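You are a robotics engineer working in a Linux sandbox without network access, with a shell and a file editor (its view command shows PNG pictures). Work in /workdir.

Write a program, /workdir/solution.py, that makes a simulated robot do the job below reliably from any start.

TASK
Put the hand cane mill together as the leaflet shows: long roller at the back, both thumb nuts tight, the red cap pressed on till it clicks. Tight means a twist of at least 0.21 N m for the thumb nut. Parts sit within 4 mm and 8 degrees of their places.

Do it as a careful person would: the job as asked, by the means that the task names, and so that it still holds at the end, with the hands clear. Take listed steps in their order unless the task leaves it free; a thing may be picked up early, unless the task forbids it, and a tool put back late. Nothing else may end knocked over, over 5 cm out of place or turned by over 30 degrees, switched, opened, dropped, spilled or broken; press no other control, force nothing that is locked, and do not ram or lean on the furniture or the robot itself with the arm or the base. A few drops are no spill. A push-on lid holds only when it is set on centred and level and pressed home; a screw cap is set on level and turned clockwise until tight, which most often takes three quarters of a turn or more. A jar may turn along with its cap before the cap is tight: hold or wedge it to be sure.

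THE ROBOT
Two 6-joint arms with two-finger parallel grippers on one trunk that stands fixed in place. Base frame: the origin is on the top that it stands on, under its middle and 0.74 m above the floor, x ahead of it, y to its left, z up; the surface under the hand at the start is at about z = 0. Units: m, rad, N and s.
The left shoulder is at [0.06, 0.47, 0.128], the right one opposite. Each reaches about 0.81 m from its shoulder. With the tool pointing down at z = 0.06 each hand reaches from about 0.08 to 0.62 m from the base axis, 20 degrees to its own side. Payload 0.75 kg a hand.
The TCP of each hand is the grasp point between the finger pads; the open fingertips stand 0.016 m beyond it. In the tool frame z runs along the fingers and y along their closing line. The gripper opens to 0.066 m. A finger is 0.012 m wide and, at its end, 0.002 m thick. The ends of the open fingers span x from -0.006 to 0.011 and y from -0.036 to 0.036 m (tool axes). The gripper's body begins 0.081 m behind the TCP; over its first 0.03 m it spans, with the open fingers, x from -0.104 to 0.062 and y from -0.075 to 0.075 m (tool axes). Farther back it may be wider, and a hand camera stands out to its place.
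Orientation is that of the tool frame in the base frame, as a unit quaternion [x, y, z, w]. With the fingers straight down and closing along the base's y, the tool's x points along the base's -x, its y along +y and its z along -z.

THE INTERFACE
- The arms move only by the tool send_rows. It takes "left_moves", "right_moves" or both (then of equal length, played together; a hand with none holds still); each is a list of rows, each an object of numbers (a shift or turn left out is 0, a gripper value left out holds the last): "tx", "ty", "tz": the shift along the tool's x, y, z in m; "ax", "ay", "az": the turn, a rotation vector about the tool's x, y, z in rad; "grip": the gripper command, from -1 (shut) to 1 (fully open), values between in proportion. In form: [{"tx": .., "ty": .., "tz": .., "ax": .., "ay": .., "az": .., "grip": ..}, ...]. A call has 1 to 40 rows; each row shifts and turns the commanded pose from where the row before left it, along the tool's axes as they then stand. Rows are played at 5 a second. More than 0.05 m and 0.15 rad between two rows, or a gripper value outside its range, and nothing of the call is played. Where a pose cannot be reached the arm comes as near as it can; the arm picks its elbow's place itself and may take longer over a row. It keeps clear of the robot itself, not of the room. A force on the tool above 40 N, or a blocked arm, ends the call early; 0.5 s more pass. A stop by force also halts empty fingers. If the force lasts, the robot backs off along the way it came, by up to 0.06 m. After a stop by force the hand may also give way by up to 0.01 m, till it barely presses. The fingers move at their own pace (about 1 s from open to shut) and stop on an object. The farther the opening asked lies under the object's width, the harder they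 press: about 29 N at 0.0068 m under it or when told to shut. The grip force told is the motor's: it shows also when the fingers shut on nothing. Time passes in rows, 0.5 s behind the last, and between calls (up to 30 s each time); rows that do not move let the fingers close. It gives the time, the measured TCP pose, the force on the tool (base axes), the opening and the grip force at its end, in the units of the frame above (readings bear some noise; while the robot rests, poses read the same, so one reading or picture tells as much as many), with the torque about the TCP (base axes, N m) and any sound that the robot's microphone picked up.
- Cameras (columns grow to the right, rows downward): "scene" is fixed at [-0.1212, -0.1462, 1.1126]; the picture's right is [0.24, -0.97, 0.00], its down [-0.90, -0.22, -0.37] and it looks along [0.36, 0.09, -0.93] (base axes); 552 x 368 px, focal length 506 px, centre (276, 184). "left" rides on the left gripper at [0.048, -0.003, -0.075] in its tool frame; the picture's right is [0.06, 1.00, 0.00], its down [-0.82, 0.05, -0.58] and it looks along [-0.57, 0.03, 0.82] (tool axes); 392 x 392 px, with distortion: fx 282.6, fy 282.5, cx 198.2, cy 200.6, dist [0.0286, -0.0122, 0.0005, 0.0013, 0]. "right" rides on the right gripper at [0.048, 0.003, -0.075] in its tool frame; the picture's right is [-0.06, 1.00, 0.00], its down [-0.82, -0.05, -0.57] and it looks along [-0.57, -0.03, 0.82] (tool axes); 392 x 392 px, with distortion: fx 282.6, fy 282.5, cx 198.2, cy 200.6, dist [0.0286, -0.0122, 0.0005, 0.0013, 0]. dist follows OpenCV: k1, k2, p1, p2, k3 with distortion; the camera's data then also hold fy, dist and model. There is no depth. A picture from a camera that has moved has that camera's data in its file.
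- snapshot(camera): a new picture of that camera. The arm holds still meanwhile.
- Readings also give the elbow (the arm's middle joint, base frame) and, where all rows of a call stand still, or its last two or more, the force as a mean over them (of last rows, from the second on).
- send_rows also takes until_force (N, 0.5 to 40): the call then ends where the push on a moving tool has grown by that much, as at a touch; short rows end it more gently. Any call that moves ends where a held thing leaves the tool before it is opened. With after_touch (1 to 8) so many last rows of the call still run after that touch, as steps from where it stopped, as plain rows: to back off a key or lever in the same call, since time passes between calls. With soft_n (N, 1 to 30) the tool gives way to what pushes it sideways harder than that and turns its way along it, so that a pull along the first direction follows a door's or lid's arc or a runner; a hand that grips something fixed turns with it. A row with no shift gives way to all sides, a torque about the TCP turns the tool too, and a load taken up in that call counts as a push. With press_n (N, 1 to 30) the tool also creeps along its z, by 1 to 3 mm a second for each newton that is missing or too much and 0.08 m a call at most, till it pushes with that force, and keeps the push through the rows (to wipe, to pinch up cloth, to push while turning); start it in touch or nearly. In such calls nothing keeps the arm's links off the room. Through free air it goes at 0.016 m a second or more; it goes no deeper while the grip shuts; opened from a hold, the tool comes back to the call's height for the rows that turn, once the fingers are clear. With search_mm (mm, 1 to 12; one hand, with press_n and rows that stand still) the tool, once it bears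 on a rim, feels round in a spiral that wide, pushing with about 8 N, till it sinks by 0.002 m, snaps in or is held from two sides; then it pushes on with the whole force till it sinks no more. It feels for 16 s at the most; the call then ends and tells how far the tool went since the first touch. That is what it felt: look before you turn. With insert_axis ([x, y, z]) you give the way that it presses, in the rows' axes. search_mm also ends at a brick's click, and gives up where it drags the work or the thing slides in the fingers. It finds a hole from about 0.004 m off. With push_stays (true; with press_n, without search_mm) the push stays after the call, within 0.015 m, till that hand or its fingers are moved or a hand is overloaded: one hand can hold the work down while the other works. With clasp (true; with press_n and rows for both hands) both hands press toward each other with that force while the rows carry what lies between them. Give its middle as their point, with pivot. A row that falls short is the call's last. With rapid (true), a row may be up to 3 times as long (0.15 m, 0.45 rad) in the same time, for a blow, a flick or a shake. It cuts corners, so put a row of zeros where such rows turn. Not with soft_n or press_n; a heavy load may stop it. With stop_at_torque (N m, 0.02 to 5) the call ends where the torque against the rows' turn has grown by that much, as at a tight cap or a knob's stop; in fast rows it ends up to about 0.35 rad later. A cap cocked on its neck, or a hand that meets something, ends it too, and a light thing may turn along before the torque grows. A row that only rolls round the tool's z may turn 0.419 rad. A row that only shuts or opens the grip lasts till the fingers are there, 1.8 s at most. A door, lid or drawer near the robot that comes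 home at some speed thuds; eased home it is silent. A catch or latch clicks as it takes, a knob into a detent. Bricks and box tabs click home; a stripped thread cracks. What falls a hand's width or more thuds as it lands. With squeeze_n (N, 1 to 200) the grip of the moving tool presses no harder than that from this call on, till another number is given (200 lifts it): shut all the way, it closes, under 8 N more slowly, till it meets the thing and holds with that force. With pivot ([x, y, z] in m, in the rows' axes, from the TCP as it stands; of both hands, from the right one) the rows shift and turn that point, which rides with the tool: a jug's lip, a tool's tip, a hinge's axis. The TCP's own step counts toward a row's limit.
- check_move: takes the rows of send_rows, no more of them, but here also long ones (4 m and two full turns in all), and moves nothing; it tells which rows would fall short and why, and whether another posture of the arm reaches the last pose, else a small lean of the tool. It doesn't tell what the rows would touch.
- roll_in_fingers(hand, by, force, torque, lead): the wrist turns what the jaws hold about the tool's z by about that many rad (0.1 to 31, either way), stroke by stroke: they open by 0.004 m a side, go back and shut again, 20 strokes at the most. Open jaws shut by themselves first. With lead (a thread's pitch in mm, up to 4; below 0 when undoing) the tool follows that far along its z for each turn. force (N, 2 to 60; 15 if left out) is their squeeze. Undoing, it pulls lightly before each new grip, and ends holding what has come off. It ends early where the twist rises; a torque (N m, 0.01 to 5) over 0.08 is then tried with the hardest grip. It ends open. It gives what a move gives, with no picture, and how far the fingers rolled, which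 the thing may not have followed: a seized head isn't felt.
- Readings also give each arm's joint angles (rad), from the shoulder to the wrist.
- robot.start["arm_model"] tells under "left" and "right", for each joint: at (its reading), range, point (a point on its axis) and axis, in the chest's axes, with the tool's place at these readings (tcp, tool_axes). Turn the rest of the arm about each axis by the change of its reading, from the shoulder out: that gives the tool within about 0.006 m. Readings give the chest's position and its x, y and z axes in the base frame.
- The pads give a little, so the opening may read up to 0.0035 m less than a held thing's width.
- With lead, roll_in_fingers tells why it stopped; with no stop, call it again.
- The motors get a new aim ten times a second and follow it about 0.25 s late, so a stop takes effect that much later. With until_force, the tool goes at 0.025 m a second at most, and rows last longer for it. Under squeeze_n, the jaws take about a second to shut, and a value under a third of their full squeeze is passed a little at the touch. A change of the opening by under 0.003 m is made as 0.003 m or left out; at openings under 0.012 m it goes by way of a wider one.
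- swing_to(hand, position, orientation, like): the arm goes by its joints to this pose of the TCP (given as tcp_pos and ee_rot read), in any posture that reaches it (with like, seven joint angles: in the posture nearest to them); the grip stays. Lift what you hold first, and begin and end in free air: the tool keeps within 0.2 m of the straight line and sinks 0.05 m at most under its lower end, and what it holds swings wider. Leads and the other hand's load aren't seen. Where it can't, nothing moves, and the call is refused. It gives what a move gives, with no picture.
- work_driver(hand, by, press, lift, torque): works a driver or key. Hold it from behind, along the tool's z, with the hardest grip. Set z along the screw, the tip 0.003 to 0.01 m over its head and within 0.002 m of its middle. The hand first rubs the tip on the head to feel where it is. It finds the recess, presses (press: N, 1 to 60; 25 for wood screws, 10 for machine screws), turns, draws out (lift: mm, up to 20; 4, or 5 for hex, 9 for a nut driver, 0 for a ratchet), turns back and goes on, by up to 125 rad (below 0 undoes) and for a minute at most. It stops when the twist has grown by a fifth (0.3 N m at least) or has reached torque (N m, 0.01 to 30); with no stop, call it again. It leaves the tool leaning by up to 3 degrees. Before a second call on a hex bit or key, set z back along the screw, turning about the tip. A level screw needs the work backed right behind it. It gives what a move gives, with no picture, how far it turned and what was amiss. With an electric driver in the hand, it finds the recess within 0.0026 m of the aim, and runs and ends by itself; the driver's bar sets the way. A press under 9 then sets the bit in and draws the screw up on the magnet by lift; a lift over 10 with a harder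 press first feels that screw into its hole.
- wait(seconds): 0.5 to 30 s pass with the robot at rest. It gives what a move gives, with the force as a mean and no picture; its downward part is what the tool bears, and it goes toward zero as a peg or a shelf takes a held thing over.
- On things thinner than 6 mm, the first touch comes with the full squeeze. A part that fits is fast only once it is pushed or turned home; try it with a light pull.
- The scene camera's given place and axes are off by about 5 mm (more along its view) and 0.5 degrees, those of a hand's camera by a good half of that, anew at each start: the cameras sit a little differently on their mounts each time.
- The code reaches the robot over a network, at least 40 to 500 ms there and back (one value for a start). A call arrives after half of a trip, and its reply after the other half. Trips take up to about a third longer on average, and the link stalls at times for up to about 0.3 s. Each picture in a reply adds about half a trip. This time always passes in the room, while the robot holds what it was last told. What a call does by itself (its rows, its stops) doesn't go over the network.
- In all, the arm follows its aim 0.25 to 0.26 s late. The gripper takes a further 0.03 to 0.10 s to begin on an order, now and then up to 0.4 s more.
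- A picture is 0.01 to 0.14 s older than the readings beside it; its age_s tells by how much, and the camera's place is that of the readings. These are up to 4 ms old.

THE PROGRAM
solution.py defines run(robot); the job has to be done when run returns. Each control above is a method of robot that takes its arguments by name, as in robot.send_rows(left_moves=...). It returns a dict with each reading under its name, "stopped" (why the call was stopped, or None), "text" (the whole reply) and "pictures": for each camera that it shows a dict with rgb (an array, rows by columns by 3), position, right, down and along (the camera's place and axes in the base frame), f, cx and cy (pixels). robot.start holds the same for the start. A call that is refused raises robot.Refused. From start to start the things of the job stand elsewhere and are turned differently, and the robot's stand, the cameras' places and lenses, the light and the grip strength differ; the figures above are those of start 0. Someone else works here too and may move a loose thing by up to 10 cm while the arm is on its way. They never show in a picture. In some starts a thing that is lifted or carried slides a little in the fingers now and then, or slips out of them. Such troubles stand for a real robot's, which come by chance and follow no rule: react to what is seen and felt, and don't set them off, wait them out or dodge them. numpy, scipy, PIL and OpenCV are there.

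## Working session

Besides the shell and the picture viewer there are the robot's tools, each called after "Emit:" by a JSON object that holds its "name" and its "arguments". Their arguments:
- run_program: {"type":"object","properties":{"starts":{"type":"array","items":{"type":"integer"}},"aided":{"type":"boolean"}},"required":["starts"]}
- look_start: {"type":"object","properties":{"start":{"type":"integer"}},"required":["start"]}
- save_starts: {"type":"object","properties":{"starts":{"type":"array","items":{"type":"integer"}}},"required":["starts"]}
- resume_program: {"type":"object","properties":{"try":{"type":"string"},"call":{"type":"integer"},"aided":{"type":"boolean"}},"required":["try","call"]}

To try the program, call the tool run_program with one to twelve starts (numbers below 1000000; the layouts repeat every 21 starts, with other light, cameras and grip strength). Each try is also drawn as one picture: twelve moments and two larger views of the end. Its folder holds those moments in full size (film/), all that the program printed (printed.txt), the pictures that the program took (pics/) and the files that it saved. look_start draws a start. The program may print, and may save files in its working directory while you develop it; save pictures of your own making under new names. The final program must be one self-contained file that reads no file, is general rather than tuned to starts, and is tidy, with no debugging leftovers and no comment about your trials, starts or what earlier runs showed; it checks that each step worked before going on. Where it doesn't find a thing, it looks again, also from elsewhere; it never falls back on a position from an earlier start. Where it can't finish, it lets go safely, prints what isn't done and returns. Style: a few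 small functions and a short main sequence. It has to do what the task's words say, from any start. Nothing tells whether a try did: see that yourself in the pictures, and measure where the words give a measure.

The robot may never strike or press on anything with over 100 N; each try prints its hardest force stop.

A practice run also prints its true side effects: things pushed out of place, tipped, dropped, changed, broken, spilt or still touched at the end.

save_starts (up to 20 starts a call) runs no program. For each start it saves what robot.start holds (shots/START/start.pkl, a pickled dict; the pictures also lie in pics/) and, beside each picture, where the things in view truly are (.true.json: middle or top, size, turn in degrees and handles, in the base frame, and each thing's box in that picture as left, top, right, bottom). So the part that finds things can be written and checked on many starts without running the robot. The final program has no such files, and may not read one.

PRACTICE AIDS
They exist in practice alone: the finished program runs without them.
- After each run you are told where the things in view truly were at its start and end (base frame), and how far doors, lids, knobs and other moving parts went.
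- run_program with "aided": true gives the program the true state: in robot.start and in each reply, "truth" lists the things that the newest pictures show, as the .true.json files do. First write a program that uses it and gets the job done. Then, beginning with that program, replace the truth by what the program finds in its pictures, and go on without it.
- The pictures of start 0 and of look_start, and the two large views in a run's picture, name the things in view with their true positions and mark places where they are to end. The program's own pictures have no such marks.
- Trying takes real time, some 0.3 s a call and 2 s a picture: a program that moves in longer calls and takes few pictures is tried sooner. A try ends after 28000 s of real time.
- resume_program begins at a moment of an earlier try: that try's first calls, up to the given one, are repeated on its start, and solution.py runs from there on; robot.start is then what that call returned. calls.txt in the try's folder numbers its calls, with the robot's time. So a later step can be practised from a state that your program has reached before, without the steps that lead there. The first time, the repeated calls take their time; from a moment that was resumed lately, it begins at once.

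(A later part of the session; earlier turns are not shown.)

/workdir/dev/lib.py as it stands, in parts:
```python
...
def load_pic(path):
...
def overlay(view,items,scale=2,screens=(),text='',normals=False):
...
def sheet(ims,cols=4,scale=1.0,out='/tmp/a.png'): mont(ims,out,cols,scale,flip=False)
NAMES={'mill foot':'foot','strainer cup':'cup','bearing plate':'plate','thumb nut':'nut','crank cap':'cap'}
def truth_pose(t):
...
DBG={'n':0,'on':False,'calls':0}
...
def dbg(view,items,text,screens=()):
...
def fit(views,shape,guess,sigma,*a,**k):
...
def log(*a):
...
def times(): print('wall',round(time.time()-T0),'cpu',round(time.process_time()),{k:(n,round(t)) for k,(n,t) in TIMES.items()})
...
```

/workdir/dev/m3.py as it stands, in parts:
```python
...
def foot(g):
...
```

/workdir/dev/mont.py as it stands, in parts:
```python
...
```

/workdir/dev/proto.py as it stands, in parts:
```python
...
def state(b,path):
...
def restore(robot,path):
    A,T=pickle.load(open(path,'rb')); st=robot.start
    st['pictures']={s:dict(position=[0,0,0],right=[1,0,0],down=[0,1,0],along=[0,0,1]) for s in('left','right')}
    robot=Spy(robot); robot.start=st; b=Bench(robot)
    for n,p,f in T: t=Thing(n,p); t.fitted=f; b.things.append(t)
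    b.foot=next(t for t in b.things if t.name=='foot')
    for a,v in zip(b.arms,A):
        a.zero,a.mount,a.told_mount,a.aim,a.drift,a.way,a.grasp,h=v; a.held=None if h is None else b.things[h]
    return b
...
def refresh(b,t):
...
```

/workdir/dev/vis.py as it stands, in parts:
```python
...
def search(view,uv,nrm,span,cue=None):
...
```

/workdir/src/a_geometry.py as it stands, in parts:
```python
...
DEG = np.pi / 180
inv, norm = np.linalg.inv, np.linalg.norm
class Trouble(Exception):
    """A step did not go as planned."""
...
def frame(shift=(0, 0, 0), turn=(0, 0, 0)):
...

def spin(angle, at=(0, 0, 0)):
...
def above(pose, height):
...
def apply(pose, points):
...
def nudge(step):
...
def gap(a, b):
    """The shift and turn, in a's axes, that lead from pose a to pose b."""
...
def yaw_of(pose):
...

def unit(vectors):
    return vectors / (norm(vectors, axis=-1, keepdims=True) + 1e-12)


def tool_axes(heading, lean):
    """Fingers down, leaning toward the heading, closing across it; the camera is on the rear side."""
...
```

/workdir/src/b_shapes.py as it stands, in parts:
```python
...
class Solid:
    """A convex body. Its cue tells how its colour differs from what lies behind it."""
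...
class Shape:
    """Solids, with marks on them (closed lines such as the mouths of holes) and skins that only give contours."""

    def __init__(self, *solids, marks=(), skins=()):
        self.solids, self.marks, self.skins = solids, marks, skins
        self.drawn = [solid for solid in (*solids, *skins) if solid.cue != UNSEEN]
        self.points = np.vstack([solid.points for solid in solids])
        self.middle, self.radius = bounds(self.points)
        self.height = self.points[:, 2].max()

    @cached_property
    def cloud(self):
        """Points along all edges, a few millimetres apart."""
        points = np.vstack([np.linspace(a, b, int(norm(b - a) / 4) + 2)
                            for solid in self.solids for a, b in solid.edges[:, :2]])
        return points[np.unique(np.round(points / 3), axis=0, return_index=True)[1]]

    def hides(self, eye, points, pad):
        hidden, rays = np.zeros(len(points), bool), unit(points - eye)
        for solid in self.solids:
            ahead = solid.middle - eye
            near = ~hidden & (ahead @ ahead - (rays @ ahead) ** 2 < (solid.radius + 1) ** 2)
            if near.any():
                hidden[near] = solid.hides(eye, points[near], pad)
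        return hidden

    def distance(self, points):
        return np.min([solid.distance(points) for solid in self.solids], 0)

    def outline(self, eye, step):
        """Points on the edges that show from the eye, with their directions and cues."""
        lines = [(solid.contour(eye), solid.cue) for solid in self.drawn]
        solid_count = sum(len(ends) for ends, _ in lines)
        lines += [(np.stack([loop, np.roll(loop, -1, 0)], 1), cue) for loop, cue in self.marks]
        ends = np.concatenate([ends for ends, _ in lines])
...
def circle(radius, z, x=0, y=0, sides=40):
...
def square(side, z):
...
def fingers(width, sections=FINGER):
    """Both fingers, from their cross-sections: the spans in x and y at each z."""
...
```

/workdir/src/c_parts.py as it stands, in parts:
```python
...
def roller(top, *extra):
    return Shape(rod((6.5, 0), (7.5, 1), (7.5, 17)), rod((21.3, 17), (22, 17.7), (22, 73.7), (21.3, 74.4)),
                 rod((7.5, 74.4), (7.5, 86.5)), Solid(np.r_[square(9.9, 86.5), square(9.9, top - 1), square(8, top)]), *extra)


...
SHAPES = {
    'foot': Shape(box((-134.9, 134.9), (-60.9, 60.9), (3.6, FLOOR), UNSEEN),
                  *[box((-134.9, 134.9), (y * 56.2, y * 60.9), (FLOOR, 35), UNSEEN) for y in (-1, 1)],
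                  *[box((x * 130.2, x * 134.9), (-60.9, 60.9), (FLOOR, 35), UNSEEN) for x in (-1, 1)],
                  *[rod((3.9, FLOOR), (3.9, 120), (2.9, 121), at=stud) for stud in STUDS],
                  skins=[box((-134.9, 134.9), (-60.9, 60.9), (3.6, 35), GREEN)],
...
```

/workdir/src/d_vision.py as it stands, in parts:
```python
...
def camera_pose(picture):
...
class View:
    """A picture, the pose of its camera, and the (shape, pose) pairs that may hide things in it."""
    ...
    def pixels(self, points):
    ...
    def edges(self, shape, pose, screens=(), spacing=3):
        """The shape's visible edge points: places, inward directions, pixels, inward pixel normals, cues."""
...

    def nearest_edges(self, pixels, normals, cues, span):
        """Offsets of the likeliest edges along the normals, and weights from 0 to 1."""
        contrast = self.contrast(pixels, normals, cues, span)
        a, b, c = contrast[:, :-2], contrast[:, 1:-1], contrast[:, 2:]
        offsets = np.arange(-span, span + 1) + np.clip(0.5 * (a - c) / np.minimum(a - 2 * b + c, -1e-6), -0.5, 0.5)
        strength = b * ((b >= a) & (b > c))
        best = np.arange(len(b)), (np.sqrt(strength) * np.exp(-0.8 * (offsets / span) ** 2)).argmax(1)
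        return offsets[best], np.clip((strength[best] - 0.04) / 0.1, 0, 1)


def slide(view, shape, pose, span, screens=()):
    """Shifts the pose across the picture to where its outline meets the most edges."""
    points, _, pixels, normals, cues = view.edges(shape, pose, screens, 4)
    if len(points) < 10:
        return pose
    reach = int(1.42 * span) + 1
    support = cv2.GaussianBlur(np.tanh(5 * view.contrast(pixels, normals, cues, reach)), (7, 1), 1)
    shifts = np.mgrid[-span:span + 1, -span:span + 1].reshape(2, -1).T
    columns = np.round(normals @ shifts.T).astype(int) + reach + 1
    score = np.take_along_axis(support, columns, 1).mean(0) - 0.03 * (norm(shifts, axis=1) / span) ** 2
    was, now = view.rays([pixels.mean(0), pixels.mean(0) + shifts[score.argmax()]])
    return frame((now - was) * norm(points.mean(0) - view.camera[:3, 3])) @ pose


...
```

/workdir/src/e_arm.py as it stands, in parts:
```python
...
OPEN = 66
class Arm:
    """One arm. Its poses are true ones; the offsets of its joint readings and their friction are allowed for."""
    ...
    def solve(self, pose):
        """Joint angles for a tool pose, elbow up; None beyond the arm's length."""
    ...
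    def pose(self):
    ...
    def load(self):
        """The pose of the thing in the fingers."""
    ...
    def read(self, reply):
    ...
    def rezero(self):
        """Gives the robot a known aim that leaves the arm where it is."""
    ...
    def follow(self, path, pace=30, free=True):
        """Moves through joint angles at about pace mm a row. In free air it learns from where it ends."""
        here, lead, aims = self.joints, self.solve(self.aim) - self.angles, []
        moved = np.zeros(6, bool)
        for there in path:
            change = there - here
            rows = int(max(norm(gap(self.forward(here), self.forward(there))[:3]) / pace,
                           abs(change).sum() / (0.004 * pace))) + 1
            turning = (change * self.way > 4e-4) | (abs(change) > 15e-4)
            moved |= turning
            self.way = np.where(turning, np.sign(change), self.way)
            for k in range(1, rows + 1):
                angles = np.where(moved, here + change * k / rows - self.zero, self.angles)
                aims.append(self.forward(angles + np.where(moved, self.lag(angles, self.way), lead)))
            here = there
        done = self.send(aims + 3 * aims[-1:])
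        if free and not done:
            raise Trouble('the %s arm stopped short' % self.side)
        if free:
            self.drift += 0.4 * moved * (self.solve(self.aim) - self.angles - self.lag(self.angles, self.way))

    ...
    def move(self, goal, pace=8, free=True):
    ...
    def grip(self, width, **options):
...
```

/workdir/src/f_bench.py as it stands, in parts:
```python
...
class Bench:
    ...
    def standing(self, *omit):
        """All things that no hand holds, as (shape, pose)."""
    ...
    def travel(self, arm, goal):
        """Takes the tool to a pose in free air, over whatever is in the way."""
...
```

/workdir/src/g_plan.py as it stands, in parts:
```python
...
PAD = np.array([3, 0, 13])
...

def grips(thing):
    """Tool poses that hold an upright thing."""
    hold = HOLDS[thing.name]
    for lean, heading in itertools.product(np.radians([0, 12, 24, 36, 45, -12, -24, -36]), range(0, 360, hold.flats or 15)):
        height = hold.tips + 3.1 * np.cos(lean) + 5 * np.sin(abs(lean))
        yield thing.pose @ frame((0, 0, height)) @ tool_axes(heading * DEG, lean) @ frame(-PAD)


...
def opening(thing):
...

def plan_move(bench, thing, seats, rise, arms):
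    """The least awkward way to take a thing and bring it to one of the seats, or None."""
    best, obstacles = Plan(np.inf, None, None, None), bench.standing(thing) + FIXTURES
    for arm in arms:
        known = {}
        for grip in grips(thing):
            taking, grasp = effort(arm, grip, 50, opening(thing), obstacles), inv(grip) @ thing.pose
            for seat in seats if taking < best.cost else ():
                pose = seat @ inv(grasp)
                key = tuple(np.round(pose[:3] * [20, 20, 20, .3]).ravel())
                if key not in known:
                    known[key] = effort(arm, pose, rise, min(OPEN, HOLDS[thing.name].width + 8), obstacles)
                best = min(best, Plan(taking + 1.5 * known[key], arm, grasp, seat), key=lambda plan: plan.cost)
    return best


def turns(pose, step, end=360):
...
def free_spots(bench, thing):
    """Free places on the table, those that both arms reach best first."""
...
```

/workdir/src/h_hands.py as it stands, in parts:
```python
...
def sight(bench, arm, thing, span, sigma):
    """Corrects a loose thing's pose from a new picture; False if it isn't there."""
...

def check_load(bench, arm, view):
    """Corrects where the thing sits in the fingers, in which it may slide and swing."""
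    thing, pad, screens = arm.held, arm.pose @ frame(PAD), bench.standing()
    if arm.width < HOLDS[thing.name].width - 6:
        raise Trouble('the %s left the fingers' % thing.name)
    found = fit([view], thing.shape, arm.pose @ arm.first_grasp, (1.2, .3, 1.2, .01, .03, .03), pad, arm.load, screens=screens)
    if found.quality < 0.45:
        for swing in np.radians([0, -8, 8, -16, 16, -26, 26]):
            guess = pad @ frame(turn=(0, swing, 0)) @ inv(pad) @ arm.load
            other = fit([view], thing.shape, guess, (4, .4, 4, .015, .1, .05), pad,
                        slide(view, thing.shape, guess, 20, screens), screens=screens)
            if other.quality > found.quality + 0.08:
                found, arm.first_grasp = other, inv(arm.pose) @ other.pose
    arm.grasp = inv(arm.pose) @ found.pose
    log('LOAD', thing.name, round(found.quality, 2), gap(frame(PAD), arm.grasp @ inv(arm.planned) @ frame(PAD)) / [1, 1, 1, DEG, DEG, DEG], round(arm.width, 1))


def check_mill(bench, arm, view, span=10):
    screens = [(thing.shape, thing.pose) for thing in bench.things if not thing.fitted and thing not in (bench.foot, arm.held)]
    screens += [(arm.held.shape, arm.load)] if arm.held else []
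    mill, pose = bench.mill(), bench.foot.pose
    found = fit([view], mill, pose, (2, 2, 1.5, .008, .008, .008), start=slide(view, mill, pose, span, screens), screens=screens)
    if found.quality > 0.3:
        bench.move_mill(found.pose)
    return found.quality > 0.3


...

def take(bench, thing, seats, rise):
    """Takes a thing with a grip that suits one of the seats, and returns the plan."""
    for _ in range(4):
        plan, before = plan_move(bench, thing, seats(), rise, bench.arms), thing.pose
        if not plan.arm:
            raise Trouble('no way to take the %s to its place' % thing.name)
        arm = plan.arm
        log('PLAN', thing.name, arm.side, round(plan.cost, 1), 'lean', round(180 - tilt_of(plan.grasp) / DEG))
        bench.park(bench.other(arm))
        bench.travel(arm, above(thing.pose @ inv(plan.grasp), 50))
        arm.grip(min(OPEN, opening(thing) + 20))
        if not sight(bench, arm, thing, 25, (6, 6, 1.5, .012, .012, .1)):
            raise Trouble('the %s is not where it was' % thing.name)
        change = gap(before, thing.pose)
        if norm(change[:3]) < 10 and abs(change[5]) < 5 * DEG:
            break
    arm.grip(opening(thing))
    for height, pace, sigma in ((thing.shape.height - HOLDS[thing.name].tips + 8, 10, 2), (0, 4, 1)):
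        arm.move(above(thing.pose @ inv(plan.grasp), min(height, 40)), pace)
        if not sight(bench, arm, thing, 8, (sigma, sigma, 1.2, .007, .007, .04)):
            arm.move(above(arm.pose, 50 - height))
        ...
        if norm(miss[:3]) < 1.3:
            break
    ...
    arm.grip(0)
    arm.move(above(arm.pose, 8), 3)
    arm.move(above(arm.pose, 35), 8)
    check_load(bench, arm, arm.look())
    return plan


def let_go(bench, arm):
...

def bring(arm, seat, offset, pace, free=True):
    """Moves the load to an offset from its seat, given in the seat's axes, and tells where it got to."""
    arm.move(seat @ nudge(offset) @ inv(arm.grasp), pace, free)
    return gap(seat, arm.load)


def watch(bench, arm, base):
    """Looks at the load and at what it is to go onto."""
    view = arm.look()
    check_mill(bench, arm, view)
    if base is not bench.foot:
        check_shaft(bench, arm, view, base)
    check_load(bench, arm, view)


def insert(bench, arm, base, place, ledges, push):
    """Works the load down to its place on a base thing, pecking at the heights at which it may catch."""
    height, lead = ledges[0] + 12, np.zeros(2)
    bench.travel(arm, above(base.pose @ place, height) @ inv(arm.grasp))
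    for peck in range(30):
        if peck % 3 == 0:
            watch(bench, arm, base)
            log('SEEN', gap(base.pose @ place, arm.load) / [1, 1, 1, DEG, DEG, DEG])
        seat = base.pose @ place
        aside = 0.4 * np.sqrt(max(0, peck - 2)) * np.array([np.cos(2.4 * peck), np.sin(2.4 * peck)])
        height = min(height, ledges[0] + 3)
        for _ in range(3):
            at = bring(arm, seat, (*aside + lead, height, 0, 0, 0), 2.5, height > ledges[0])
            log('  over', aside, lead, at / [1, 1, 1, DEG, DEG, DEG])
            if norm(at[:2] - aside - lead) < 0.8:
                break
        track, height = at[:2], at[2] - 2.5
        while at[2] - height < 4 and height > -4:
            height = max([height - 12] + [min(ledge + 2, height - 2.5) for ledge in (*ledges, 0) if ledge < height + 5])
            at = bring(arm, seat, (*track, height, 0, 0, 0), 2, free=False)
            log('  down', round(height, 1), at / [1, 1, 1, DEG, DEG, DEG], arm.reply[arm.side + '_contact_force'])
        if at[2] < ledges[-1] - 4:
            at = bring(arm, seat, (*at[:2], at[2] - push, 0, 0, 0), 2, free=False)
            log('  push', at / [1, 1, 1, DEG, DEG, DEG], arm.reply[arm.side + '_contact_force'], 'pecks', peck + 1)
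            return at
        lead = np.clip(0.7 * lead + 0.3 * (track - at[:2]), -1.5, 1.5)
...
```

```bash
cd /workdir && python3 - <<'E'
p='src/c_parts.py'; s=open(p).read()
s=s.replace("""                 rod((7.5, 74.4), (7.5, 86.5)), Solid(np.r_[square(9.9, 86.5), square(9.9, top - 1), square(8, top)]), *extra)
""","""                 rod((7.5, 74.4), (7.5, 86.5)), Solid(np.r_[square(9.9, 86.5), square(9.9, top - 1), square(8, top)]), *extra,
                 marks=[(circle(21.3, 74.4), ANY)])
""")
open(p,'w').write(s)
E
cat > dev/t2.py <<'E'
from proto import *
class R: pass
C=[]
f=open('/workdir/runs/022_start2/calls.pkl','rb')
try:
    while 1: C.append(pickle.load(f))
except EOFError: pass
r=R(); r.start=dict(C[71][2]); r.Refused=Exception
b=restore(r,'/workdir/dev/s2_bush.pkl'); DBG['on']=False
a=b.arms[0]
def look(c,w):
    pic=load_pic(f'/workdir/runs/022_start2/pics/{c+154+3:03d}_left.png') if 0 else load_pic(P[c])
    a.angles=a.solve(camera_pose(pic)@inv(a.told_mount)); a.width=w
    return View(pic,a.pose@a.mount,[(Shape(*fingers(w)),a.pose)])
snaps=[i+1 for i,c in enumerate(C) if c[0]=='snapshot']; P=dict(zip(snaps,sorted(glob.glob('/workdir/runs/022_start2/pics/*.png'))[-len(snaps):]))
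print(len(snaps),len(glob.glob('/workdir/runs/022_start2/pics/*.png')))
sh=SHAPES['long roller']; v=look(71,24)
g=a.pose@frame(PAD)@frame(turn=(0,np.pi,0))@frame((0,0,-111.1)); f0=fit([v],sh,g,(2,2,2,.01,.01,.1)); print(f0.quality); grasp=inv(a.pose)@f0.pose
ims=[overlay(v,[(sh,f0.pose)],text=f'{f0.quality:.2f}')]
for c in (75,77,95,113,130):
    v=look(c,9.6); pad=a.pose@frame(PAD); res=[]; t0=time.time()
    for drop in (0,4,8,12,16):
      for sw in (0,):
        guess=pad@frame((0,0,drop),(0,sw*DEG,0))@inv(pad)@a.pose@grasp
        f=fit([v],sh,guess,(1.5,.3,3,.01,.06,.03),pad,spans=(8,5,3,2,2)); res.append(f)
        print(c,drop,sw,round(f.quality,2),gap(pad,f.pose@inv(a.pose@grasp)@pad)/[1,1,1,DEG,DEG,DEG])
    print(time.time()-t0)
    f=max(res,key=lambda f:f.quality); ims.append(overlay(v,[(sh,f.pose)],text=f'{f.quality:.2f}'))
sheet(ims,3,0.62)
E
cd dev && python3 t2.py; rm -f log.txt
```

```text
41 42
0.5955519293035779
75 0 0 0.42 [ 0.7   0.32  0.05 -0.38  1.5   0.64]
75 4 0 0.45 [ 1.34  0.38  3.88 -0.28  0.92  0.89]
75 8 0 0.64 [ 2.35  0.61 10.01 -0.12  0.08  0.73]
75 12 0 0.68 [ 2.42  0.63 11.92 -0.13  0.    0.64]
75 16 0 0.7 [ 2.34  0.62 12.56 -0.13  0.04  0.78]
0.09059429168701172
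77 0 0 0.31 [ 0.35  0.35  1.03 -0.65  0.27  0.93]
77 4 0 0.33 [-0.07  0.38  3.8  -0.69  0.59  0.39]
77 8 0 0.38 [ 0.57  0.49  7.58 -0.68  0.1   0.94]
77 12 0 0.35 [ 0.99  0.68 12.07 -0.56 -0.05  0.48]
77 16 0 0.47 [ 1.64  0.76 16.36 -1.18  0.34  0.77]
0.08376073837280273
95 0 0 0.34 [ 1.31  0.33  0.59  0.24 -0.08  1.26]
95 4 0 0.4 [ 0.77  0.2   3.4  -0.29  1.2   0.78]
95 8 0 0.38 [ 0.54  0.13  7.37 -0.38  1.41  0.76]
95 12 0 0.49 [ 1.78  0.46 15.21 -0.1   0.74  0.54]
95 16 0 0.56 [ 2.54  0.49 16.05 -0.13  0.07  0.46]
0.08545494079589844
113 0 0 0.36 [-0.01  0.24  0.07  0.07  0.59  0.96]
113 4 0 0.42 [ 0.47  0.28  4.6  -0.43  1.33  0.87]
113 8 0 0.45 [ 0.48  0.32  5.92 -0.42  1.22  0.66]
113 12 0 0.41 [ 1.42  0.44 15.46 -0.43  0.75  0.72]
113 16 0 0.57 [ 2.46  0.58 14.71 -0.66  0.92  0.66]
0.08573269844055176
130 0 0 0.35 [-0.5   0.23 -0.6  -0.2   0.75  0.84]
130 4 0 0.45 [ 0.6   0.34  4.76 -0.72  0.8   0.57]
130 8 0 0.45 [ 0.63  0.35  7.25 -0.74  0.72  0.59]
130 12 0 0.46 [ 1.16  0.52 15.57 -0.74  0.59  0.57]
130 16 0 0.45 [ 1.21  0.63 16.45 -0.65  0.68  0.01]
0.08274698257446289
```

View /tmp/a.png

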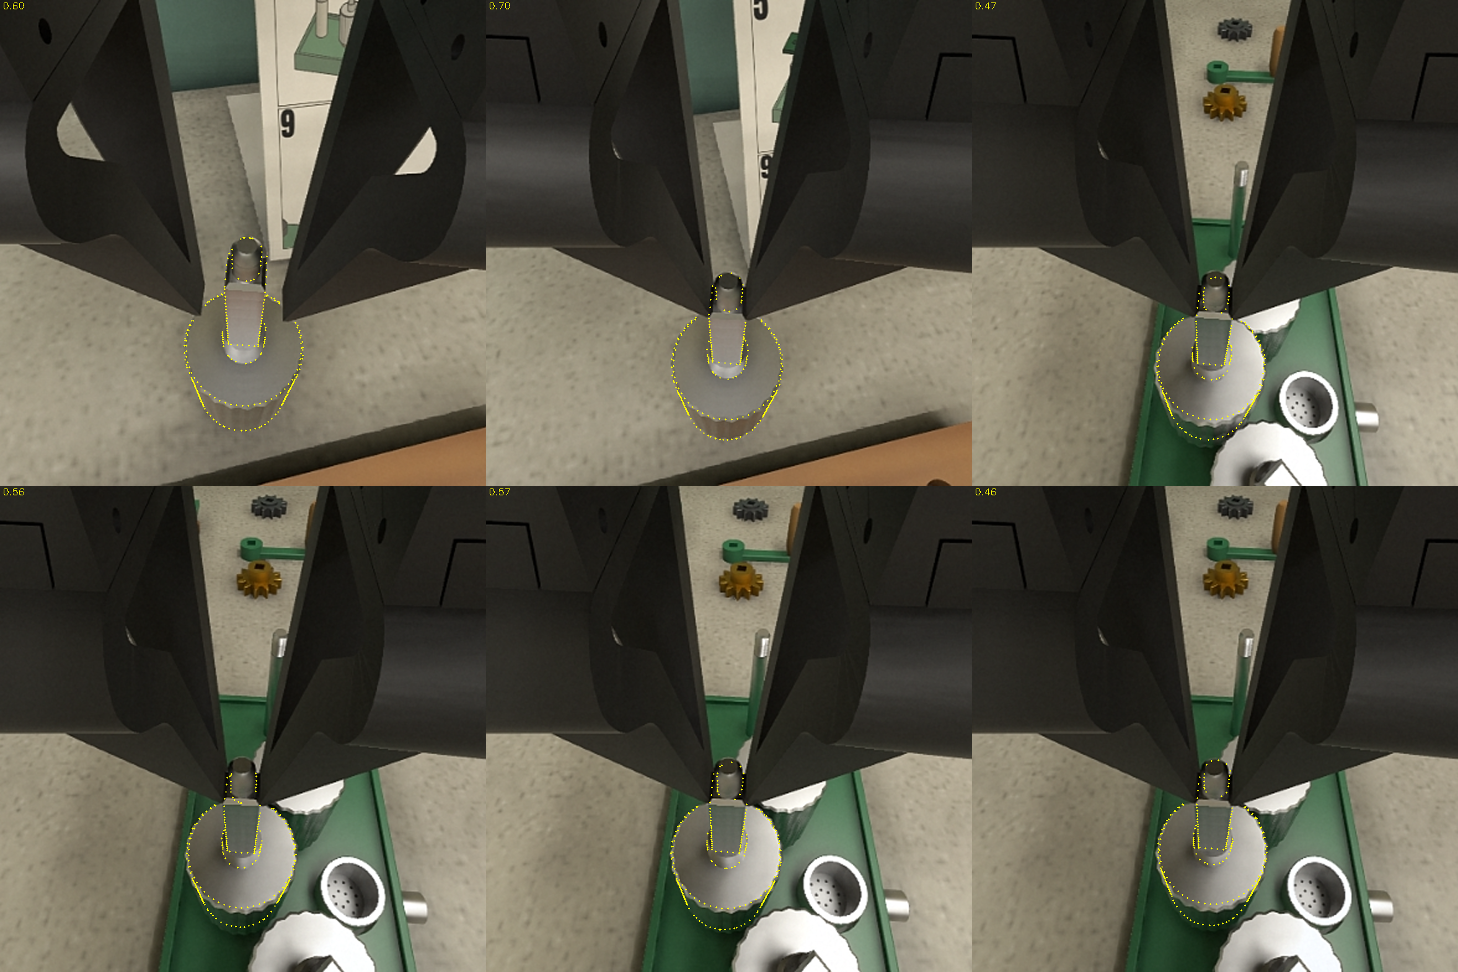

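```bash
cd /workdir && python3 - <<'E'
p='src/d_vision.py'; s=open(p).read()
s=s.replace('''    def nearest_edges(''','''    @cached_property
    def gradients(self):
        """The colour steps across columns and rows, relative to the brightness there."""
        soft = cv2.GaussianBlur(self.image, (0, 0), 0.9)
        light = cv2.blur(self.image.mean(2), (7, 7))[..., None] + 0.1
        return [cv2.Sobel(soft, -1, *order, scale=0.25) / light for order in ((1, 0), (0, 1))]

    def support(self, pixels, normals, cues):
        """From 0 to 1, how clearly the picture has edges of the given kinds and directions at the pixels."""
        x, y = np.moveaxis(pixels.astype(np.float32), -1, 0)
        by_x, by_y = (cv2.remap(image, x, y, cv2.INTER_LINEAR) for image in self.gradients)
        nx, ny = normals.astype(np.float32).T[..., None]
        across, along = by_x * nx + by_y * ny, by_y * nx - by_x * ny
        step = np.where(cues > 0, np.einsum('nkc,kc->nk', across, COLOUR_STEPS[cues]), length(across))
        return np.tanh(8 * (step - length(along)).clip(0))

    def nearest_edges(''')
s=s.replace('''def slide(view''','''def search(view, shape, pose, moves, costs=0, screens=()):
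    """The pose, among moves @ pose, at which the shape's outline meets the most edges, and its score."""
    points, _, _, normals, cues = view.edges(shape, pose, screens, 5)
    if len(points) < 8:
        return pose, 0
    moved = points @ moves[:, :3, :3].transpose(0, 2, 1) + moves[:, None, :3, 3]
    scores = view.support(view.pixels(moved), normals, cues).mean(1) - costs
    return moves[scores.argmax()] @ pose, scores.max()


def slide(view''')
open(p,'w').write(s)
p='src/a_geometry.py'; s=open(p).read()
s=s.replace('''def unit(vectors):
    return vectors / (norm(vectors, axis=-1, keepdims=True) + 1e-12)
''','''def length(vectors):
    return np.sqrt(np.einsum('...i,...i', vectors, vectors))


def unit(vectors):
    return vectors / (length(vectors)[..., None] + 1e-12)
''')
open(p,'w').write(s)
s=open('dev/t2.py').read()
s=s[:s.index('for c in (75')]+'''
grid=np.array([(x,0,z,0,sw*DEG,0) for x in np.arange(-4,4.1,1) for z in np.arange(-3,17,1.5) for sw in np.arange(-6,6.1,1.5)])
M=np.array([nudge(g) for g in grid]); cost=0.002*norm(grid/[1,1,2,1,2*DEG,1],axis=1)
for c in (75,77,95,113,130):
    v=look(c,9.6); pad=a.pose@frame(PAD); res=[]; t0=time.time()
    for sw in (0,-13,13):
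        sw=pad@frame(turn=(0,sw*DEG,0)); guess=sw@inv(pad)@a.pose@grasp
        g,sc=search(v,sh,guess,sw@M@inv(sw),cost)
        f=fit([v],sh,g,(1.5,.3,1.5,.01,.03,.03),pad,spans=(3,2,2)); res.append(f)
        print(c,round(sc,2),round(f.quality,2),gap(pad,g@inv(a.pose@grasp)@pad)/[1,1,1,DEG,DEG,DEG],gap(pad,f.pose@inv(a.pose@grasp)@pad)/[1,1,1,DEG,DEG,DEG])
    print(time.time()-t0)
    f=max(res,key=lambda f:f.quality); ims.append(overlay(v,[(sh,f.pose)],text=f'{f.quality:.2f}'))
sheet(ims,3,0.62)
'''
open('dev/t2.py','w').write(s)
E
cd dev && python3 t2.py; rm -f log.txt
```

```text
41 42
0.5955519293035779
75 0.52 0.61 [ 4.  -0.  15.   0.  -1.5 -0. ] [ 3.46  0.44 14.25 -0.24 -0.85  1.46]
75 0.31 0.25 [ 4.57 -0.   -2.02  0.   -7.   -0.  ] [ 5.08  0.11 -2.19  0.12 -6.16  0.56]
75 0.36 0.27 [-0.26 -0.    7.76  0.    7.   -0.  ] [-0.8   0.38  7.97 -0.17  7.63  0.72]
0.1556379795074463
77 0.47 0.34 [ 4.   0.   1.5 -0.   3.   0. ] [ 4.12 -0.04  2.13  0.03  3.52 -0.14]
77 0.36 0.26 [ -3.22   0.    -3.82   0.   -17.5   -0.  ] [ -2.47  -0.12  -3.63  -0.35 -17.85  -0.53]
77 0.47 0.26 [ 2.29  0.    1.01 -0.    7.    0.  ] [ 2.22  0.01  1.3   0.2   7.08 -0.2 ]
0.12586092948913574
95 0.72 0.67 [ 4.   0.  10.5  0.   1.5 -0. ] [ 3.9   0.42 11.07  0.22  1.42  1.64]
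95 0.37 0.29 [  4.57  -0.    -2.02   0.   -14.5    0.  ] [  4.48  -0.01  -2.24  -0.46 -13.71  -0.3 ]
95 0.61 0.46 [-1.2  -0.   12.59  0.    7.    0.  ] [-0.64  0.22 12.99 -0.35  6.46  0.34]
0.12120747566223145
113 0.6 0.68 [ 3.   0.  13.5 -0.   1.5 -0. ] [ 3.19  0.58 12.37 -0.07  1.52  1.62]
113 0.38 0.23 [  3.9   0.    0.9  -0.  -13.   -0. ] [  3.45  -0.03   1.05  -0.16 -13.32   0.16]
113 0.52 0.45 [-1.2  -0.   12.59 -0.    7.   -0.  ] [-0.56  0.3  12.85 -0.55  6.25  0.63]
0.11923956871032715
130 0.53 0.54 [ 4.  0. 15.  0. -0.  0.] [ 3.66  0.55 14.77 -0.28  0.45  2.3 ]
130 0.37 0.28 [ -4.57   0.     2.02   0.   -19.     0.  ] [ -4.82  -0.27   2.13   0.04 -19.33   0.23]
130 0.47 0.3 [ 1.35  0.    5.85 -0.    7.    0.  ] [ 1.32  0.27  6.2  -0.14  6.62  1.22]
0.11979866027832031
```

```bash
cd /workdir && python3 - <<'E'
p='src/d_vision.py'; s=open(p).read()
a=s.index('def search('); b=s.index('def slide(')
s=s[:a]+'''def search(view, shape, pose, moves, count, screens=()):
    """The poses, among moves @ pose, at which the shape's outline meets the most edges."""
    points, _, _, normals, cues = view.edges(shape, pose, screens, 5)
    if len(points) < 8:
        return [pose]
    moved = points @ moves[:, :3, :3].transpose(0, 2, 1) + moves[:, None, :3, 3]
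    scores = view.support(view.pixels(moved), normals, cues).mean(1)
    return moves[np.argsort(-scores)[:count]] @ pose


'''+s[b:]
open(p,'w').write(s)
s=open('dev/t2.py').read()
s=s[:s.index('grid=np')]+'''
print(gap(frame(PAD),grasp@frame((0,0,111.1))@frame(turn=(0,np.pi,0)))/[1,1,1,DEG,DEG,DEG])
e=gap(frame(PAD),grasp@frame((0,0,111.1))@frame(turn=(0,np.pi,0)))*[1,0,1,0,1,0]; grasp=frame(PAD)@nudge(e)@frame(turn=(0,np.pi,0))@frame((0,0,-111.1))
grid=np.array([(x,0,z,0,sw*DEG,0) for x in np.arange(-5,5.1,1) for z in np.arange(-3,17,1.5) for sw in np.arange(-6,6.1,1.5)])
M=np.array([nudge(g) for g in grid])
for c in (75,77,95,113,130):
    v=look(c,9.6); pad=a.pose@frame(PAD); res=[]; t0=time.time()
    for sw in (0,):
        sw=pad@frame(turn=(0,sw*DEG,0)); guess=sw@inv(pad)@a.pose@grasp
        for g in search(v,sh,guess,sw@M@inv(sw),5):
          f=fit([v],sh,g,(1.5,.3,1.5,.01,.03,.03),pad,spans=(4,3,2,2)); res.append(f)
          print(c,round(f.quality,2),gap(pad,g@inv(a.pose@grasp)@pad)/[1,1,1,DEG,DEG,DEG],gap(pad,f.pose@inv(a.pose@grasp)@pad)/[1,1,1,DEG,DEG,DEG])
    print(time.time()-t0)
    f=max(res,key=lambda f:f.quality); ims.append(overlay(v,[(sh,f.pose)],text=f'{f.quality:.2f}'))
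sheet(ims,3,0.62)
'''
open('dev/t2.py','w').write(s)
E
cd dev && python3 t2.py; rm -f log.txt
```

```text
41 42
0.5955519293035779
[ 0.68 -0.78  0.15 -0.07  0.17  0.42]
75 0.69 [ 3. -0. 12.  0. -0.  0.] [ 2.65 -0.01 11.69 -0.1  -0.13 -0.42]
75 0.69 [ 4.  -0.   9.  -0.  -1.5 -0. ] [ 3.14 -0.04 10.34 -0.07 -0.45 -0.4 ]
75 0.68 [ 4.  -0.  10.5 -0.  -1.5 -0. ] [ 2.99 -0.03 10.96 -0.1  -0.36 -0.46]
75 0.69 [ 2.  -0.  13.5  0.  -0.   0. ] [ 2.5  -0.02 12.15 -0.1  -0.04 -0.35]
75 0.66 [ 3.  -0.  10.5  0.  -0.   0. ] [ 2.73 -0.01 11.15 -0.09 -0.2  -0.46]
0.1165623664855957
77 0.43 [ 5.  -0.  10.5  0.  -3.   0. ] [ 4.84  0.23 11.48 -0.22 -3.18  1.24]
77 0.43 [ 5.  0.  9.  0. -3.  0.] [ 4.56  0.26  9.82 -0.24 -2.95  0.94]
77 0.44 [ 4.  -0.  13.5  0.  -3.   0. ] [ 4.02  0.3  14.53 -0.49 -2.96  0.54]
77 0.44 [ 5.  -0.   7.5  0.  -3.   0. ] [ 4.31  0.25  7.97 -0.33 -2.78  0.68]
77 0.46 [ 4. -0. 12.  0. -3.  0.] [ 4.25  0.27 13.16 -0.5  -3.12  0.64]
0.1120610237121582
95 0.64 [ 3.   0.  12.   0.   1.5 -0. ] [ 3.1  -0.1  11.93  0.28  1.92 -0.01]
95 0.66 [ 3.   0.  13.5  0.   1.5 -0. ] [ 2.83 -0.08 12.55  0.27  2.09 -0.16]
95 0.69 [ 4.   0.  10.5  0.   1.5 -0. ] [ 3.68 -0.11 11.2   0.3   1.61 -0.02]
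95 0.61 [ 1.  -0.  16.5  0.   3.  -0. ] [ 1.88 -0.09 14.49  0.09  2.59 -0.73]
95 0.63 [ 1.  0. 15.  0.  3. -0.] [ 2.08 -0.1  14.02  0.08  2.47 -0.58]
0.10309433937072754
113 0.67 [ 3.   0.  12.  -0.   1.5 -0. ] [ 3.24 -0.05 11.97 -0.05  1.51  0.35]
113 0.68 [ 3.   0.  13.5 -0.   1.5 -0. ] [ 2.99 -0.02 12.53 -0.05  1.63  0.17]
113 0.65 [ 3.   0.  15.  -0.   1.5 -0. ] [ 2.98 -0.01 12.98 -0.04  1.64  0.12]
113 0.67 [ 4.   0.  10.5 -0.   1.5 -0. ] [ 3.52 -0.06 11.46 -0.05  1.33  0.37]
113 0.5 [ 4.   0.  13.5 -0.  -3.  -0. ] [ 4.22  0.01 14.2   0.3  -2.91  0.34]
0.09905242919921875
130 0.66 [ 3.   0.  12.  -0.   1.5  0. ] [ 3.27  0.04 12.02 -0.34  1.01  0.19]
130 0.69 [ 3.   0.  13.5 -0.   1.5  0. ] [ 3.08  0.06 12.51 -0.33  1.13  0.13]
130 0.69 [ 5.   0.   7.5 -0.  -0.   0. ] [ 4.03  0.   10.13 -0.34  0.49  0.15]
130 0.66 [ 5.  0.  9. -0. -0.  0.] [ 3.84  0.02 10.78 -0.34  0.65  0.12]
130 0.68 [ 4.   0.  10.5 -0.  -0.   0. ] [ 3.59  0.04 11.36 -0.33  0.81  0.16]
0.11006665229797363
```

```bash
cd /workdir && python3 - <<'E'
p='src/h_hands.py'; s=open(p).read()
a=s.index('def check_load'); b=s.index('def check_mill')
s=s[:a]+'''SLIDES = np.array([nudge((x, 0, z, 0, swing * DEG, 0)) for x in range(-5, 6) for z in np.arange(-4.5, 17, 1.5)
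                   for swing in np.arange(-6, 6.1, 1.5)])


def check_load(bench, arm, view):
    """Corrects where the thing sits in the fingers, in which it may slide and swing."""
    thing, pad, screens = arm.held, arm.pose @ frame(PAD), bench.standing()
    if arm.width < HOLDS[thing.name].width - 6:
        raise Trouble('the %s left the fingers' % thing.name)

    def refine(guess):
        return fit([view], thing.shape, guess, (1.2, .3, 1.2, .01, .03, .03), pad, spans=(4, 3, 2, 2), screens=screens)

    found = refine(arm.pose @ arm.first_grasp)
    if found.quality < 0.6:
        hinges = [pad @ frame(turn=(0, swing * DEG, 0)) for swing in (0, -13, 13, -26, 26)]
        other = max((refine(guess) for hinge in hinges for guess in
                     search(view, thing.shape, hinge @ inv(pad) @ arm.load, hinge @ SLIDES @ inv(hinge), 3, screens)),
                    key=lambda other: other.quality)
        log('  alt', round(found.quality, 2), round(other.quality, 2), gap(pad, other.pose @ inv(found.pose) @ pad) / [1, 1, 1, DEG, DEG, DEG])
        if other.quality > found.quality + 0.1:
            found, arm.first_grasp = other, inv(arm.pose) @ other.pose
    arm.grasp = inv(arm.pose) @ found.pose
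    log('LOAD', thing.name, round(found.quality, 2), gap(frame(PAD), arm.grasp @ inv(arm.planned) @ frame(PAD)) / [1, 1, 1, DEG, DEG, DEG], round(arm.width, 1))


'''+s[b:]
a=s.index('def bring(')
s=s[:a]+'''def bring(arm, seat, offset, pace, free=True):
    """Moves the load to an offset from its seat, given in the seat's axes, and tells where it got to."""
    arm.move(seat @ nudge(offset) @ inv(arm.grasp), pace, free)
    return gap(seat, arm.load)


def watch(bench, arm, place):
    """Looks at the load and at the mill, and tells where the load is from its place."""
    view = arm.look()
    check_mill(bench, arm, view)
    check_load(bench, arm, view)
    log('SEEN', gap(bench.foot.pose @ place, arm.load) / [1, 1, 1, DEG, DEG, DEG])
    return gap(bench.foot.pose @ place, arm.load)


def hover(arm, seat, spot, free):
    for _ in range(3):
        at = bring(arm, seat, (*spot, 0, 0, 0), 3, free)
        log('  over', np.array(spot), at / [1, 1, 1, DEG, DEG, DEG])
        if norm(at[:2] - spot[:2]) < 0.8:
            break
    return at


def descend(arm, seat, at, ledges):
    """Lowers the load till it stands, in short steps where it may catch."""
    track, height = at[:2], at[2]
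    while height > -6:
        before, near = at[2], [ledge for ledge in (*ledges, 0) if ledge < height + 5]
        height = max([height - 24] + [min(ledge + 2, height - 3) for ledge in near])
        at = bring(arm, seat, (*track, height, 0, 0, 0), 3, free=False)
        log('  down', round(height, 1), at / [1, 1, 1, DEG, DEG, DEG], arm.reply[arm.side + '_contact_force'])
        if at[2] - height > (3.5 if before - at[2] < 0.8 else 7):
            break
    return at


def insert(bench, arm, place, ledges, depth=4):
    """Works the load down to within depth of its place on the foot, pecking where it catches on a ledge."""
    bench.travel(arm, above(bench.foot.pose @ place, ledges[0] + 12) @ inv(arm.grasp))
    watch(bench, arm, place)
    height, lead = ledges[0] + 3, np.zeros(2)
    for peck in range(24):
        seat = bench.foot.pose @ place
        aside = 0.45 * np.sqrt(max(0, peck - 1)) * np.array([np.cos(2.4 * peck), np.sin(2.4 * peck)])
        start = hover(arm, seat, (*aside + lead, height), height > ledges[0])
        end = descend(arm, seat, start, ledges)
        at = watch(bench, arm, place)
        if at[2] < depth:
            log('  IN pecks', peck + 1)
            return at
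        lead = np.clip(0.7 * lead + 0.3 * (start - end)[:2], -1.5, 1.5)
        height = at[2] + 3
        arm.move(above(arm.pose, 3), 3, free=False)
    raise Trouble('the %s does not go in' % arm.held.name)
'''
s=s.replace('''def take(bench, thing, seats, rise):''','''def take(bench, thing, seats, rise, arms=None, upright=False):''').replace("plan_move(bench, thing, seats(), rise, bench.arms)","plan_move(bench, thing, seats(), rise, arms or bench.arms, upright)")
s=s.replace('''    arm.move(above(arm.pose, 8), 3)
    arm.move(above(arm.pose, 35), 8)
''','''    arm.move(above(arm.pose, 40), 6)
''')
s=s.replace('''        bench.travel(arm, above(thing.pose @ inv(plan.grasp), 50))
        arm.grip(min(OPEN, opening(thing) + 20))
''','''        arm.grip(min(OPEN, opening(thing) + 20))
        bench.travel(arm, above(thing.pose @ inv(plan.grasp), 50))
''')
open(p,'w').write(s)
p='src/g_plan.py'; s=open(p).read()
s=s.replace('''def grips(thing):
    """Tool poses that hold an upright thing."""
    hold = HOLDS[thing.name]
    for lean, heading in itertools.product(np.radians([0, 12, 24, 36, 45, -12, -24, -36]), range(0, 360, hold.flats or 15)):
        height = hold.tips + 3.1 * np.cos(lean) + 5 * np.sin(abs(lean))
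        yield thing.pose @ frame((0, 0, height)) @ tool_axes(heading * DEG, lean) @ frame(-PAD)
''','''def grips(thing, coaxial):
    """Tool poses that hold an upright thing; if coaxial, with the tool's axis on its own."""
    hold, leans = HOLDS[thing.name], [0] if coaxial else np.radians([0, 12, 24, 36, 45, -12, -24, -36])
    for lean, heading in itertools.product(leans, range(0, 360, hold.flats or 15)):
        height = hold.tips + 3.1 * np.cos(lean) + 5 * np.sin(abs(lean))
        yield thing.pose @ frame((0, 0, height)) @ tool_axes(heading * DEG, lean) @ frame(-PAD * [not coaxial, 1, 1])
''').replace("def plan_move(bench, thing, seats, rise, arms):","def plan_move(bench, thing, seats, rise, arms, coaxial=False):").replace("in grips(thing):","in grips(thing, coaxial):")
open(p,'w').write(s)
p='src/e_arm.py'; s=open(p).read()
s=s.replace("aims + 3 * aims[-1:]","aims + 2 * aims[-1:]")
open(p,'w').write(s)

p='dev/lib.py'; s=open(p).read()
s+='''
def pack(view): return dict(rgb=(view.image*255+.5).astype(np.uint8),f=view.focal[0],fy=view.focal[1],cx=view.centre[0]+.5,cy=view.centre[1]+.5,dist=view.dist),view.camera
_check_load=check_load
def check_load(bench,arm,view):
    with open('loads.pkl','ab') as f: pickle.dump(dict(view=pack(view),pose=arm.pose,width=arm.width,grasp=arm.grasp,first=arm.first_grasp,name=arm.held.name,things=[(t.name,t.pose,t.fitted) for t in bench.things if t is not arm.held],call=DBG['calls']),f)
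    on=DBG['on']; DBG['on']=False
    try: r=_check_load(bench,arm,view)
    finally: DBG['on']=on
    dbg(view,[(arm.held.shape,arm.load)],'load '+arm.held.name,bench.standing()); log(f"   #{DBG['n']} load"); return r
_look=Arm.look
def look(self):
    a=self.pose; v=_look(self); d=norm(gap(a,self.pose)[:3])
    if d>0.35: log('  CREPT',round(d,2))
    return v
Arm.look=look
'''
open(p,'w').write(s)
E
cat > dev/proto2.py <<'E'
from proto import *
import traceback
def tr(name,near=None):
    T=DBG['truth']; T=T['things'] if isinstance(T,dict) else T
    f=[x for x in T if x['name']=='mill foot']
    if not f: return None
    F=truth_pose(f[0])[1]
    return [(apply(inv(F),np.array(x['centre'])*1000).round(1).tolist(),x['yaw']-f[0]['yaw'],x['tilt']) for x in T if NAMES.get(x['name'],x['name'])==name]
def say(r): log('  REPLY',r['stopped'],{k:v for k,v in r.items() if k not in('text','pictures','truth','stopped') and not k.startswith(('chest','stops')) and 'elbow' not in k and 'joint' not in k and 'rot' not in k})
def get(b,t,seats,rise,**k):
    try: return take(b,t,seats,rise,**k)
    except Trouble as e:
        log('TROUBLE',e)
        if 'not where' not in str(e): raise
        b.robot.snapshot(camera='scene'); refresh(b,t); return take(b,t,seats,rise,**k)
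def set_down(b,arm,seat):
    b.travel(arm,above(seat,14)@inv(arm.grasp)); at=descend(arm,seat,gap(seat,arm.load),[0]); t=arm.held
    let_go(b,arm); t.pose=frame((0,0,-t.pose[2,3]))@t.pose; sight(b,arm,t,15,(3,3,1,.01,.01,.05))
def ferry(b,t,seats,rise,**k):
    if plan_move(b,t,seats(),rise,b.arms,k.get('upright',False)).cost<20: return
    home=t.pose
    for spot in free_spots(b,t)[:40:3]:
        t.pose=spin(yaw_of(home),spot); onward=plan_move(b,t,seats(),rise,b.arms,k.get('upright',False)); t.pose=home
        log('spot',spot,onward.cost)
        if onward.cost<15: break
    plan=get(b,t,lambda:turns(spin(yaw_of(t.pose),spot),15),40); set_down(b,plan.arm,plan.seat)
def place_part(b,t,places,ledges,depth=4,**k):
    log('=====',t.name,t.pose[:3,3]); seats=lambda:[b.foot.pose@p for p in places(t)]
    ferry(b,t,seats,ledges[0]+15,**k); plan=get(b,t,seats,ledges[0]+15,**k); place=inv(b.foot.pose)@plan.seat
    return plan.arm,place,insert(b,plan.arm,place,ledges,depth)
def rounds(b,at): return lambda t: turns(spin(yaw_of(inv(b.foot.pose)@t.pose),at),15)
def done(b,a,place):
    t=a.held; let_go(b,a); v=a.look(); t.pose=b.foot.pose@place; check_mill(b,a,v); t.fitted=True; t.pose=b.foot.pose@place
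    f=fit([v],t.shape,t.pose,(1.5,1.5,2,.02,.02,.06),screens=b.standing(t))
    log('RESULT',t.name,round(f.quality,2),gap(t.pose,f.pose)/[1,1,1,DEG,DEG,DEG],tr(t.name)); print(t.name,tr(t.name),DBG['calls'])
def loose(b,name): return min((t for t in b.things if t.name==name and not t.fitted),key=lambda t:norm(t.middle-b.foot.middle))
def builtin(a,name,**k):
    r=getattr(a.robot,name)(**k); a.read(r); say(r); return r
E
cat > solution.py <<'E'
import sys; sys.path.insert(0,'/workdir/dev')
from proto2 import *
def nut(b,stud):
    t=loose(b,'nut'); a,place,at=place_part(b,t,rounds(b,(*stud,107)),[14],12.5,upright=True); seat=b.foot.pose@place
    log('set',at,tr('nut'),a.joints)
    for k in range(4):
        r=builtin(a,'roll_in_fingers',hand=a.side,by=6.3 if k==0 else 31,force=15,torque=0.3,lead=1.25)
        dbg(a.look(),[(t.shape,a.load)],'nut'); log('after roll',gap(seat,a.load)/[1,1,1,DEG,DEG,DEG],tr('nut'),a.joints,a.width)
        if k and 'twist' in r['text']: break
    a.rezero(); done(b,a,place)
def run(robot):
    b=restore(robot,'/workdir/dev/s2_plate.pkl')
    try:
        nut(b,STUDS[1]); state(b,'/workdir/dev/s2_nut1.pkl')
    finally: times()
E
sed -i "s/        a.zero,a.mount,a.told_mount,a.aim,a.drift,a.way,a.grasp,h=v; a.held=None if h is None else b.things\[h\]/&; a.first_grasp=a.planned=a.grasp/" dev/proto.py
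cd dev && python3 -c "
from proto2 import *
class R: pass
C=[]
f=open('/workdir/runs/022_start2/calls.pkl','rb')
try:
    while 1: C.append(pickle.load(f))
except EOFError: pass
r=R(); r.start=dict(C[-2][2]); r.Refused=Exception
b=restore(r,'/workdir/dev/s2_plate.pkl')
for t in b.things: print(t.name,t.pose[:3,3].round(),t.fitted)
t=loose(b,'nut'); p=plan_move(b,t,[b.foot.pose@p for p in rounds(b,(*STUDS[1],107))(t)],29,b.arms,True); print(p.cost,p.arm and p.arm.side)
print(free_spots(b,t)[:10])
"; rm -f log.txt
```

```text
foot [274.  54.   0.] False
bush [297.  52.  17.] True
long roller [296.  51.  22.] True
drive gear [ 277. -279.    0.] False
bush [276.  94.  17.] True
short roller [271.  14.  21.] True
gear [  33. -114.    0.] False
bush [271.  14.  17.] True
short roller [276.  93.  22.] True
gear [ 257. -467.    0.] False
spacer [291. 158.  31.] True
spacer [280. -52.  29.] True
cup [241.  55.  16.] True
plate [286.  54. 100.] True
crank [ 286. -346.    0.] False
nut [ 349. -157.    0.] False
rack [396. 331.   0.] False
leaflet [532.  99.   0.] False
cap [264. 502.   0.] False
nut [  96. -287.    0.] False
6.969856685364821 right
[[140  20   0]
 [140   0   0]
 [140 -20   0]
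 [120 -20   0]
 [120  20   0]
 [140  40   0]
 [120   0   0]
 [120 -40   0]
 [120  40   0]
 [140 -40   0]]
```

Emit:
{"name": "resume_program", "arguments": {"try": "022_start2", "call": 430, "aided": true}}

```text
start 2: the program crashed; ended at 1189 s after 32 calls; force stops 0; side effects: none; picture: runs/023_start2/film.png
truly, at the start (base frame, m): mill foot middle [0.266, 0.056, 0.061], turned -94.0 degrees; bush middle [0.398, -0.049, 0.011], turned -22.0 degrees; long roller middle [0.47, 0.342, 0.07], turned 164.0 degrees; drive gear middle [0.277, -0.279, 0.012], turned 80.0 degrees; bush middle [0.287, 0.333, 0.011], turned -63.0 degrees; short roller middle [0.554, 0.37, 0.052], turned 95.0 degrees; gear middle [0.033, -0.114, 0.008], turned 13.0 degrees; bush middle [0.173, 0.396, 0.011], turned -124.0 degrees; short roller middle [0.219, 0.252, 0.052], turned -6.0 degrees; gear middle [0.257, -0.467, 0.008], turned -113.0 degrees; spacer middle [0.139, 0.164, 0.034], turned 12.0 degrees; spacer middle [0.236, 0.304, 0.034], turned 5.0 degrees; strainer cup middle [0.427, 0.075, 0.015], turned 86.0 degrees; bearing plate middle [0.391, -0.329, 0.018], turned -94.0 degrees; crank middle [0.249, -0.343, 0.032], turned 176.0 degrees; thumb nut middle [0.349, -0.157, 0.008], turned -8.0 degrees
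truly, at the end (base frame, m): mill foot middle [0.265, 0.056, 0.061], turned -94.0 degrees; bush middle [0.296, 0.055, 0.028], turned 12.0 degrees; long roller middle [0.478, 0.433, 0.022], turned 175.0 degrees; drive gear middle [0.277, -0.279, 0.012], turned 80.0 degrees; bush middle [0.276, 0.095, 0.028], turned -138.0 degrees; short roller middle [0.3, -0.024, 0.052], turned 29.0 degrees; gear middle [0.033, -0.114, 0.008], turned 13.0 degrees; bush middle [0.269, 0.017, 0.028], turned -80.0 degrees; short roller middle [0.216, 0.256, 0.052], turned -7.0 degrees; gear middle [0.257, -0.467, 0.008], turned -113.0 degrees; strainer cup middle [0.241, 0.057, 0.031], turned 100.0 degrees; bearing plate middle [0.284, 0.056, 0.103], turned -94.0 degrees; crank middle [0.249, -0.343, 0.032], turned 176.0 degrees; thumb nut middle [0.278, -0.05, 0.121], turned 111.0 degrees; thumb nut middle [0.104, -0.29, 0.008], turned -84.0 degrees; crank cap middle [0.27, 0.499, 0.009], turned 142.0 degrees
wall 905 cpu 6 {'send_rows': (17, 59), 'snapshot': (10, 6), 'roll_in_fingers': (4, 74), 'swing_to': (1, 1)}
Traceback (most recent call last):
  File "solution.py", line 14, in run
    nut(b,STUDS[1]); state(b,'/workdir/dev/s2_nut1.pkl')
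    ~~~^^^^^^^^^^^^
  File "solution.py", line 10, in nut
    a.rezero(); done(b,a,place)
                ~~~~^^^^^^^^^^^
  File "/workdir/dev/proto2.py", line 33, in done
    t=a.held; let_go(b,a); v=a.look(); t.pose=b.foot.pose@place; check_mill(b,a,v); t.fitted=True; t.pose=b.foot.pose@place
              ~~~~~~^^^^^
  File "/workdir/src/h_hands.py", line 107, in let_go
    arm.move(above(arm.pose, thing.shape.height - HOLDS[thing.name].tips + 15), 5, free=False)
    ~~~~~~~~^^^^^^^^^^^^^^^^^^^^^^^^^^^^^^^^^^^^^^^^^^^^^^^^^^^^^^^^^^^^^^^^^^^^^^^^^^^^^^^^^^
  File "/workdir/src/e_arm.py", line 140, in move
    self.follow(self.line(goal), pace, free)
                ~~~~~~~~~^^^^^^
  File "/workdir/src/e_arm.py", line 136, in line
    raise Trouble('a pose is out of reach')
lib.Trouble: a pose is out of reach
```

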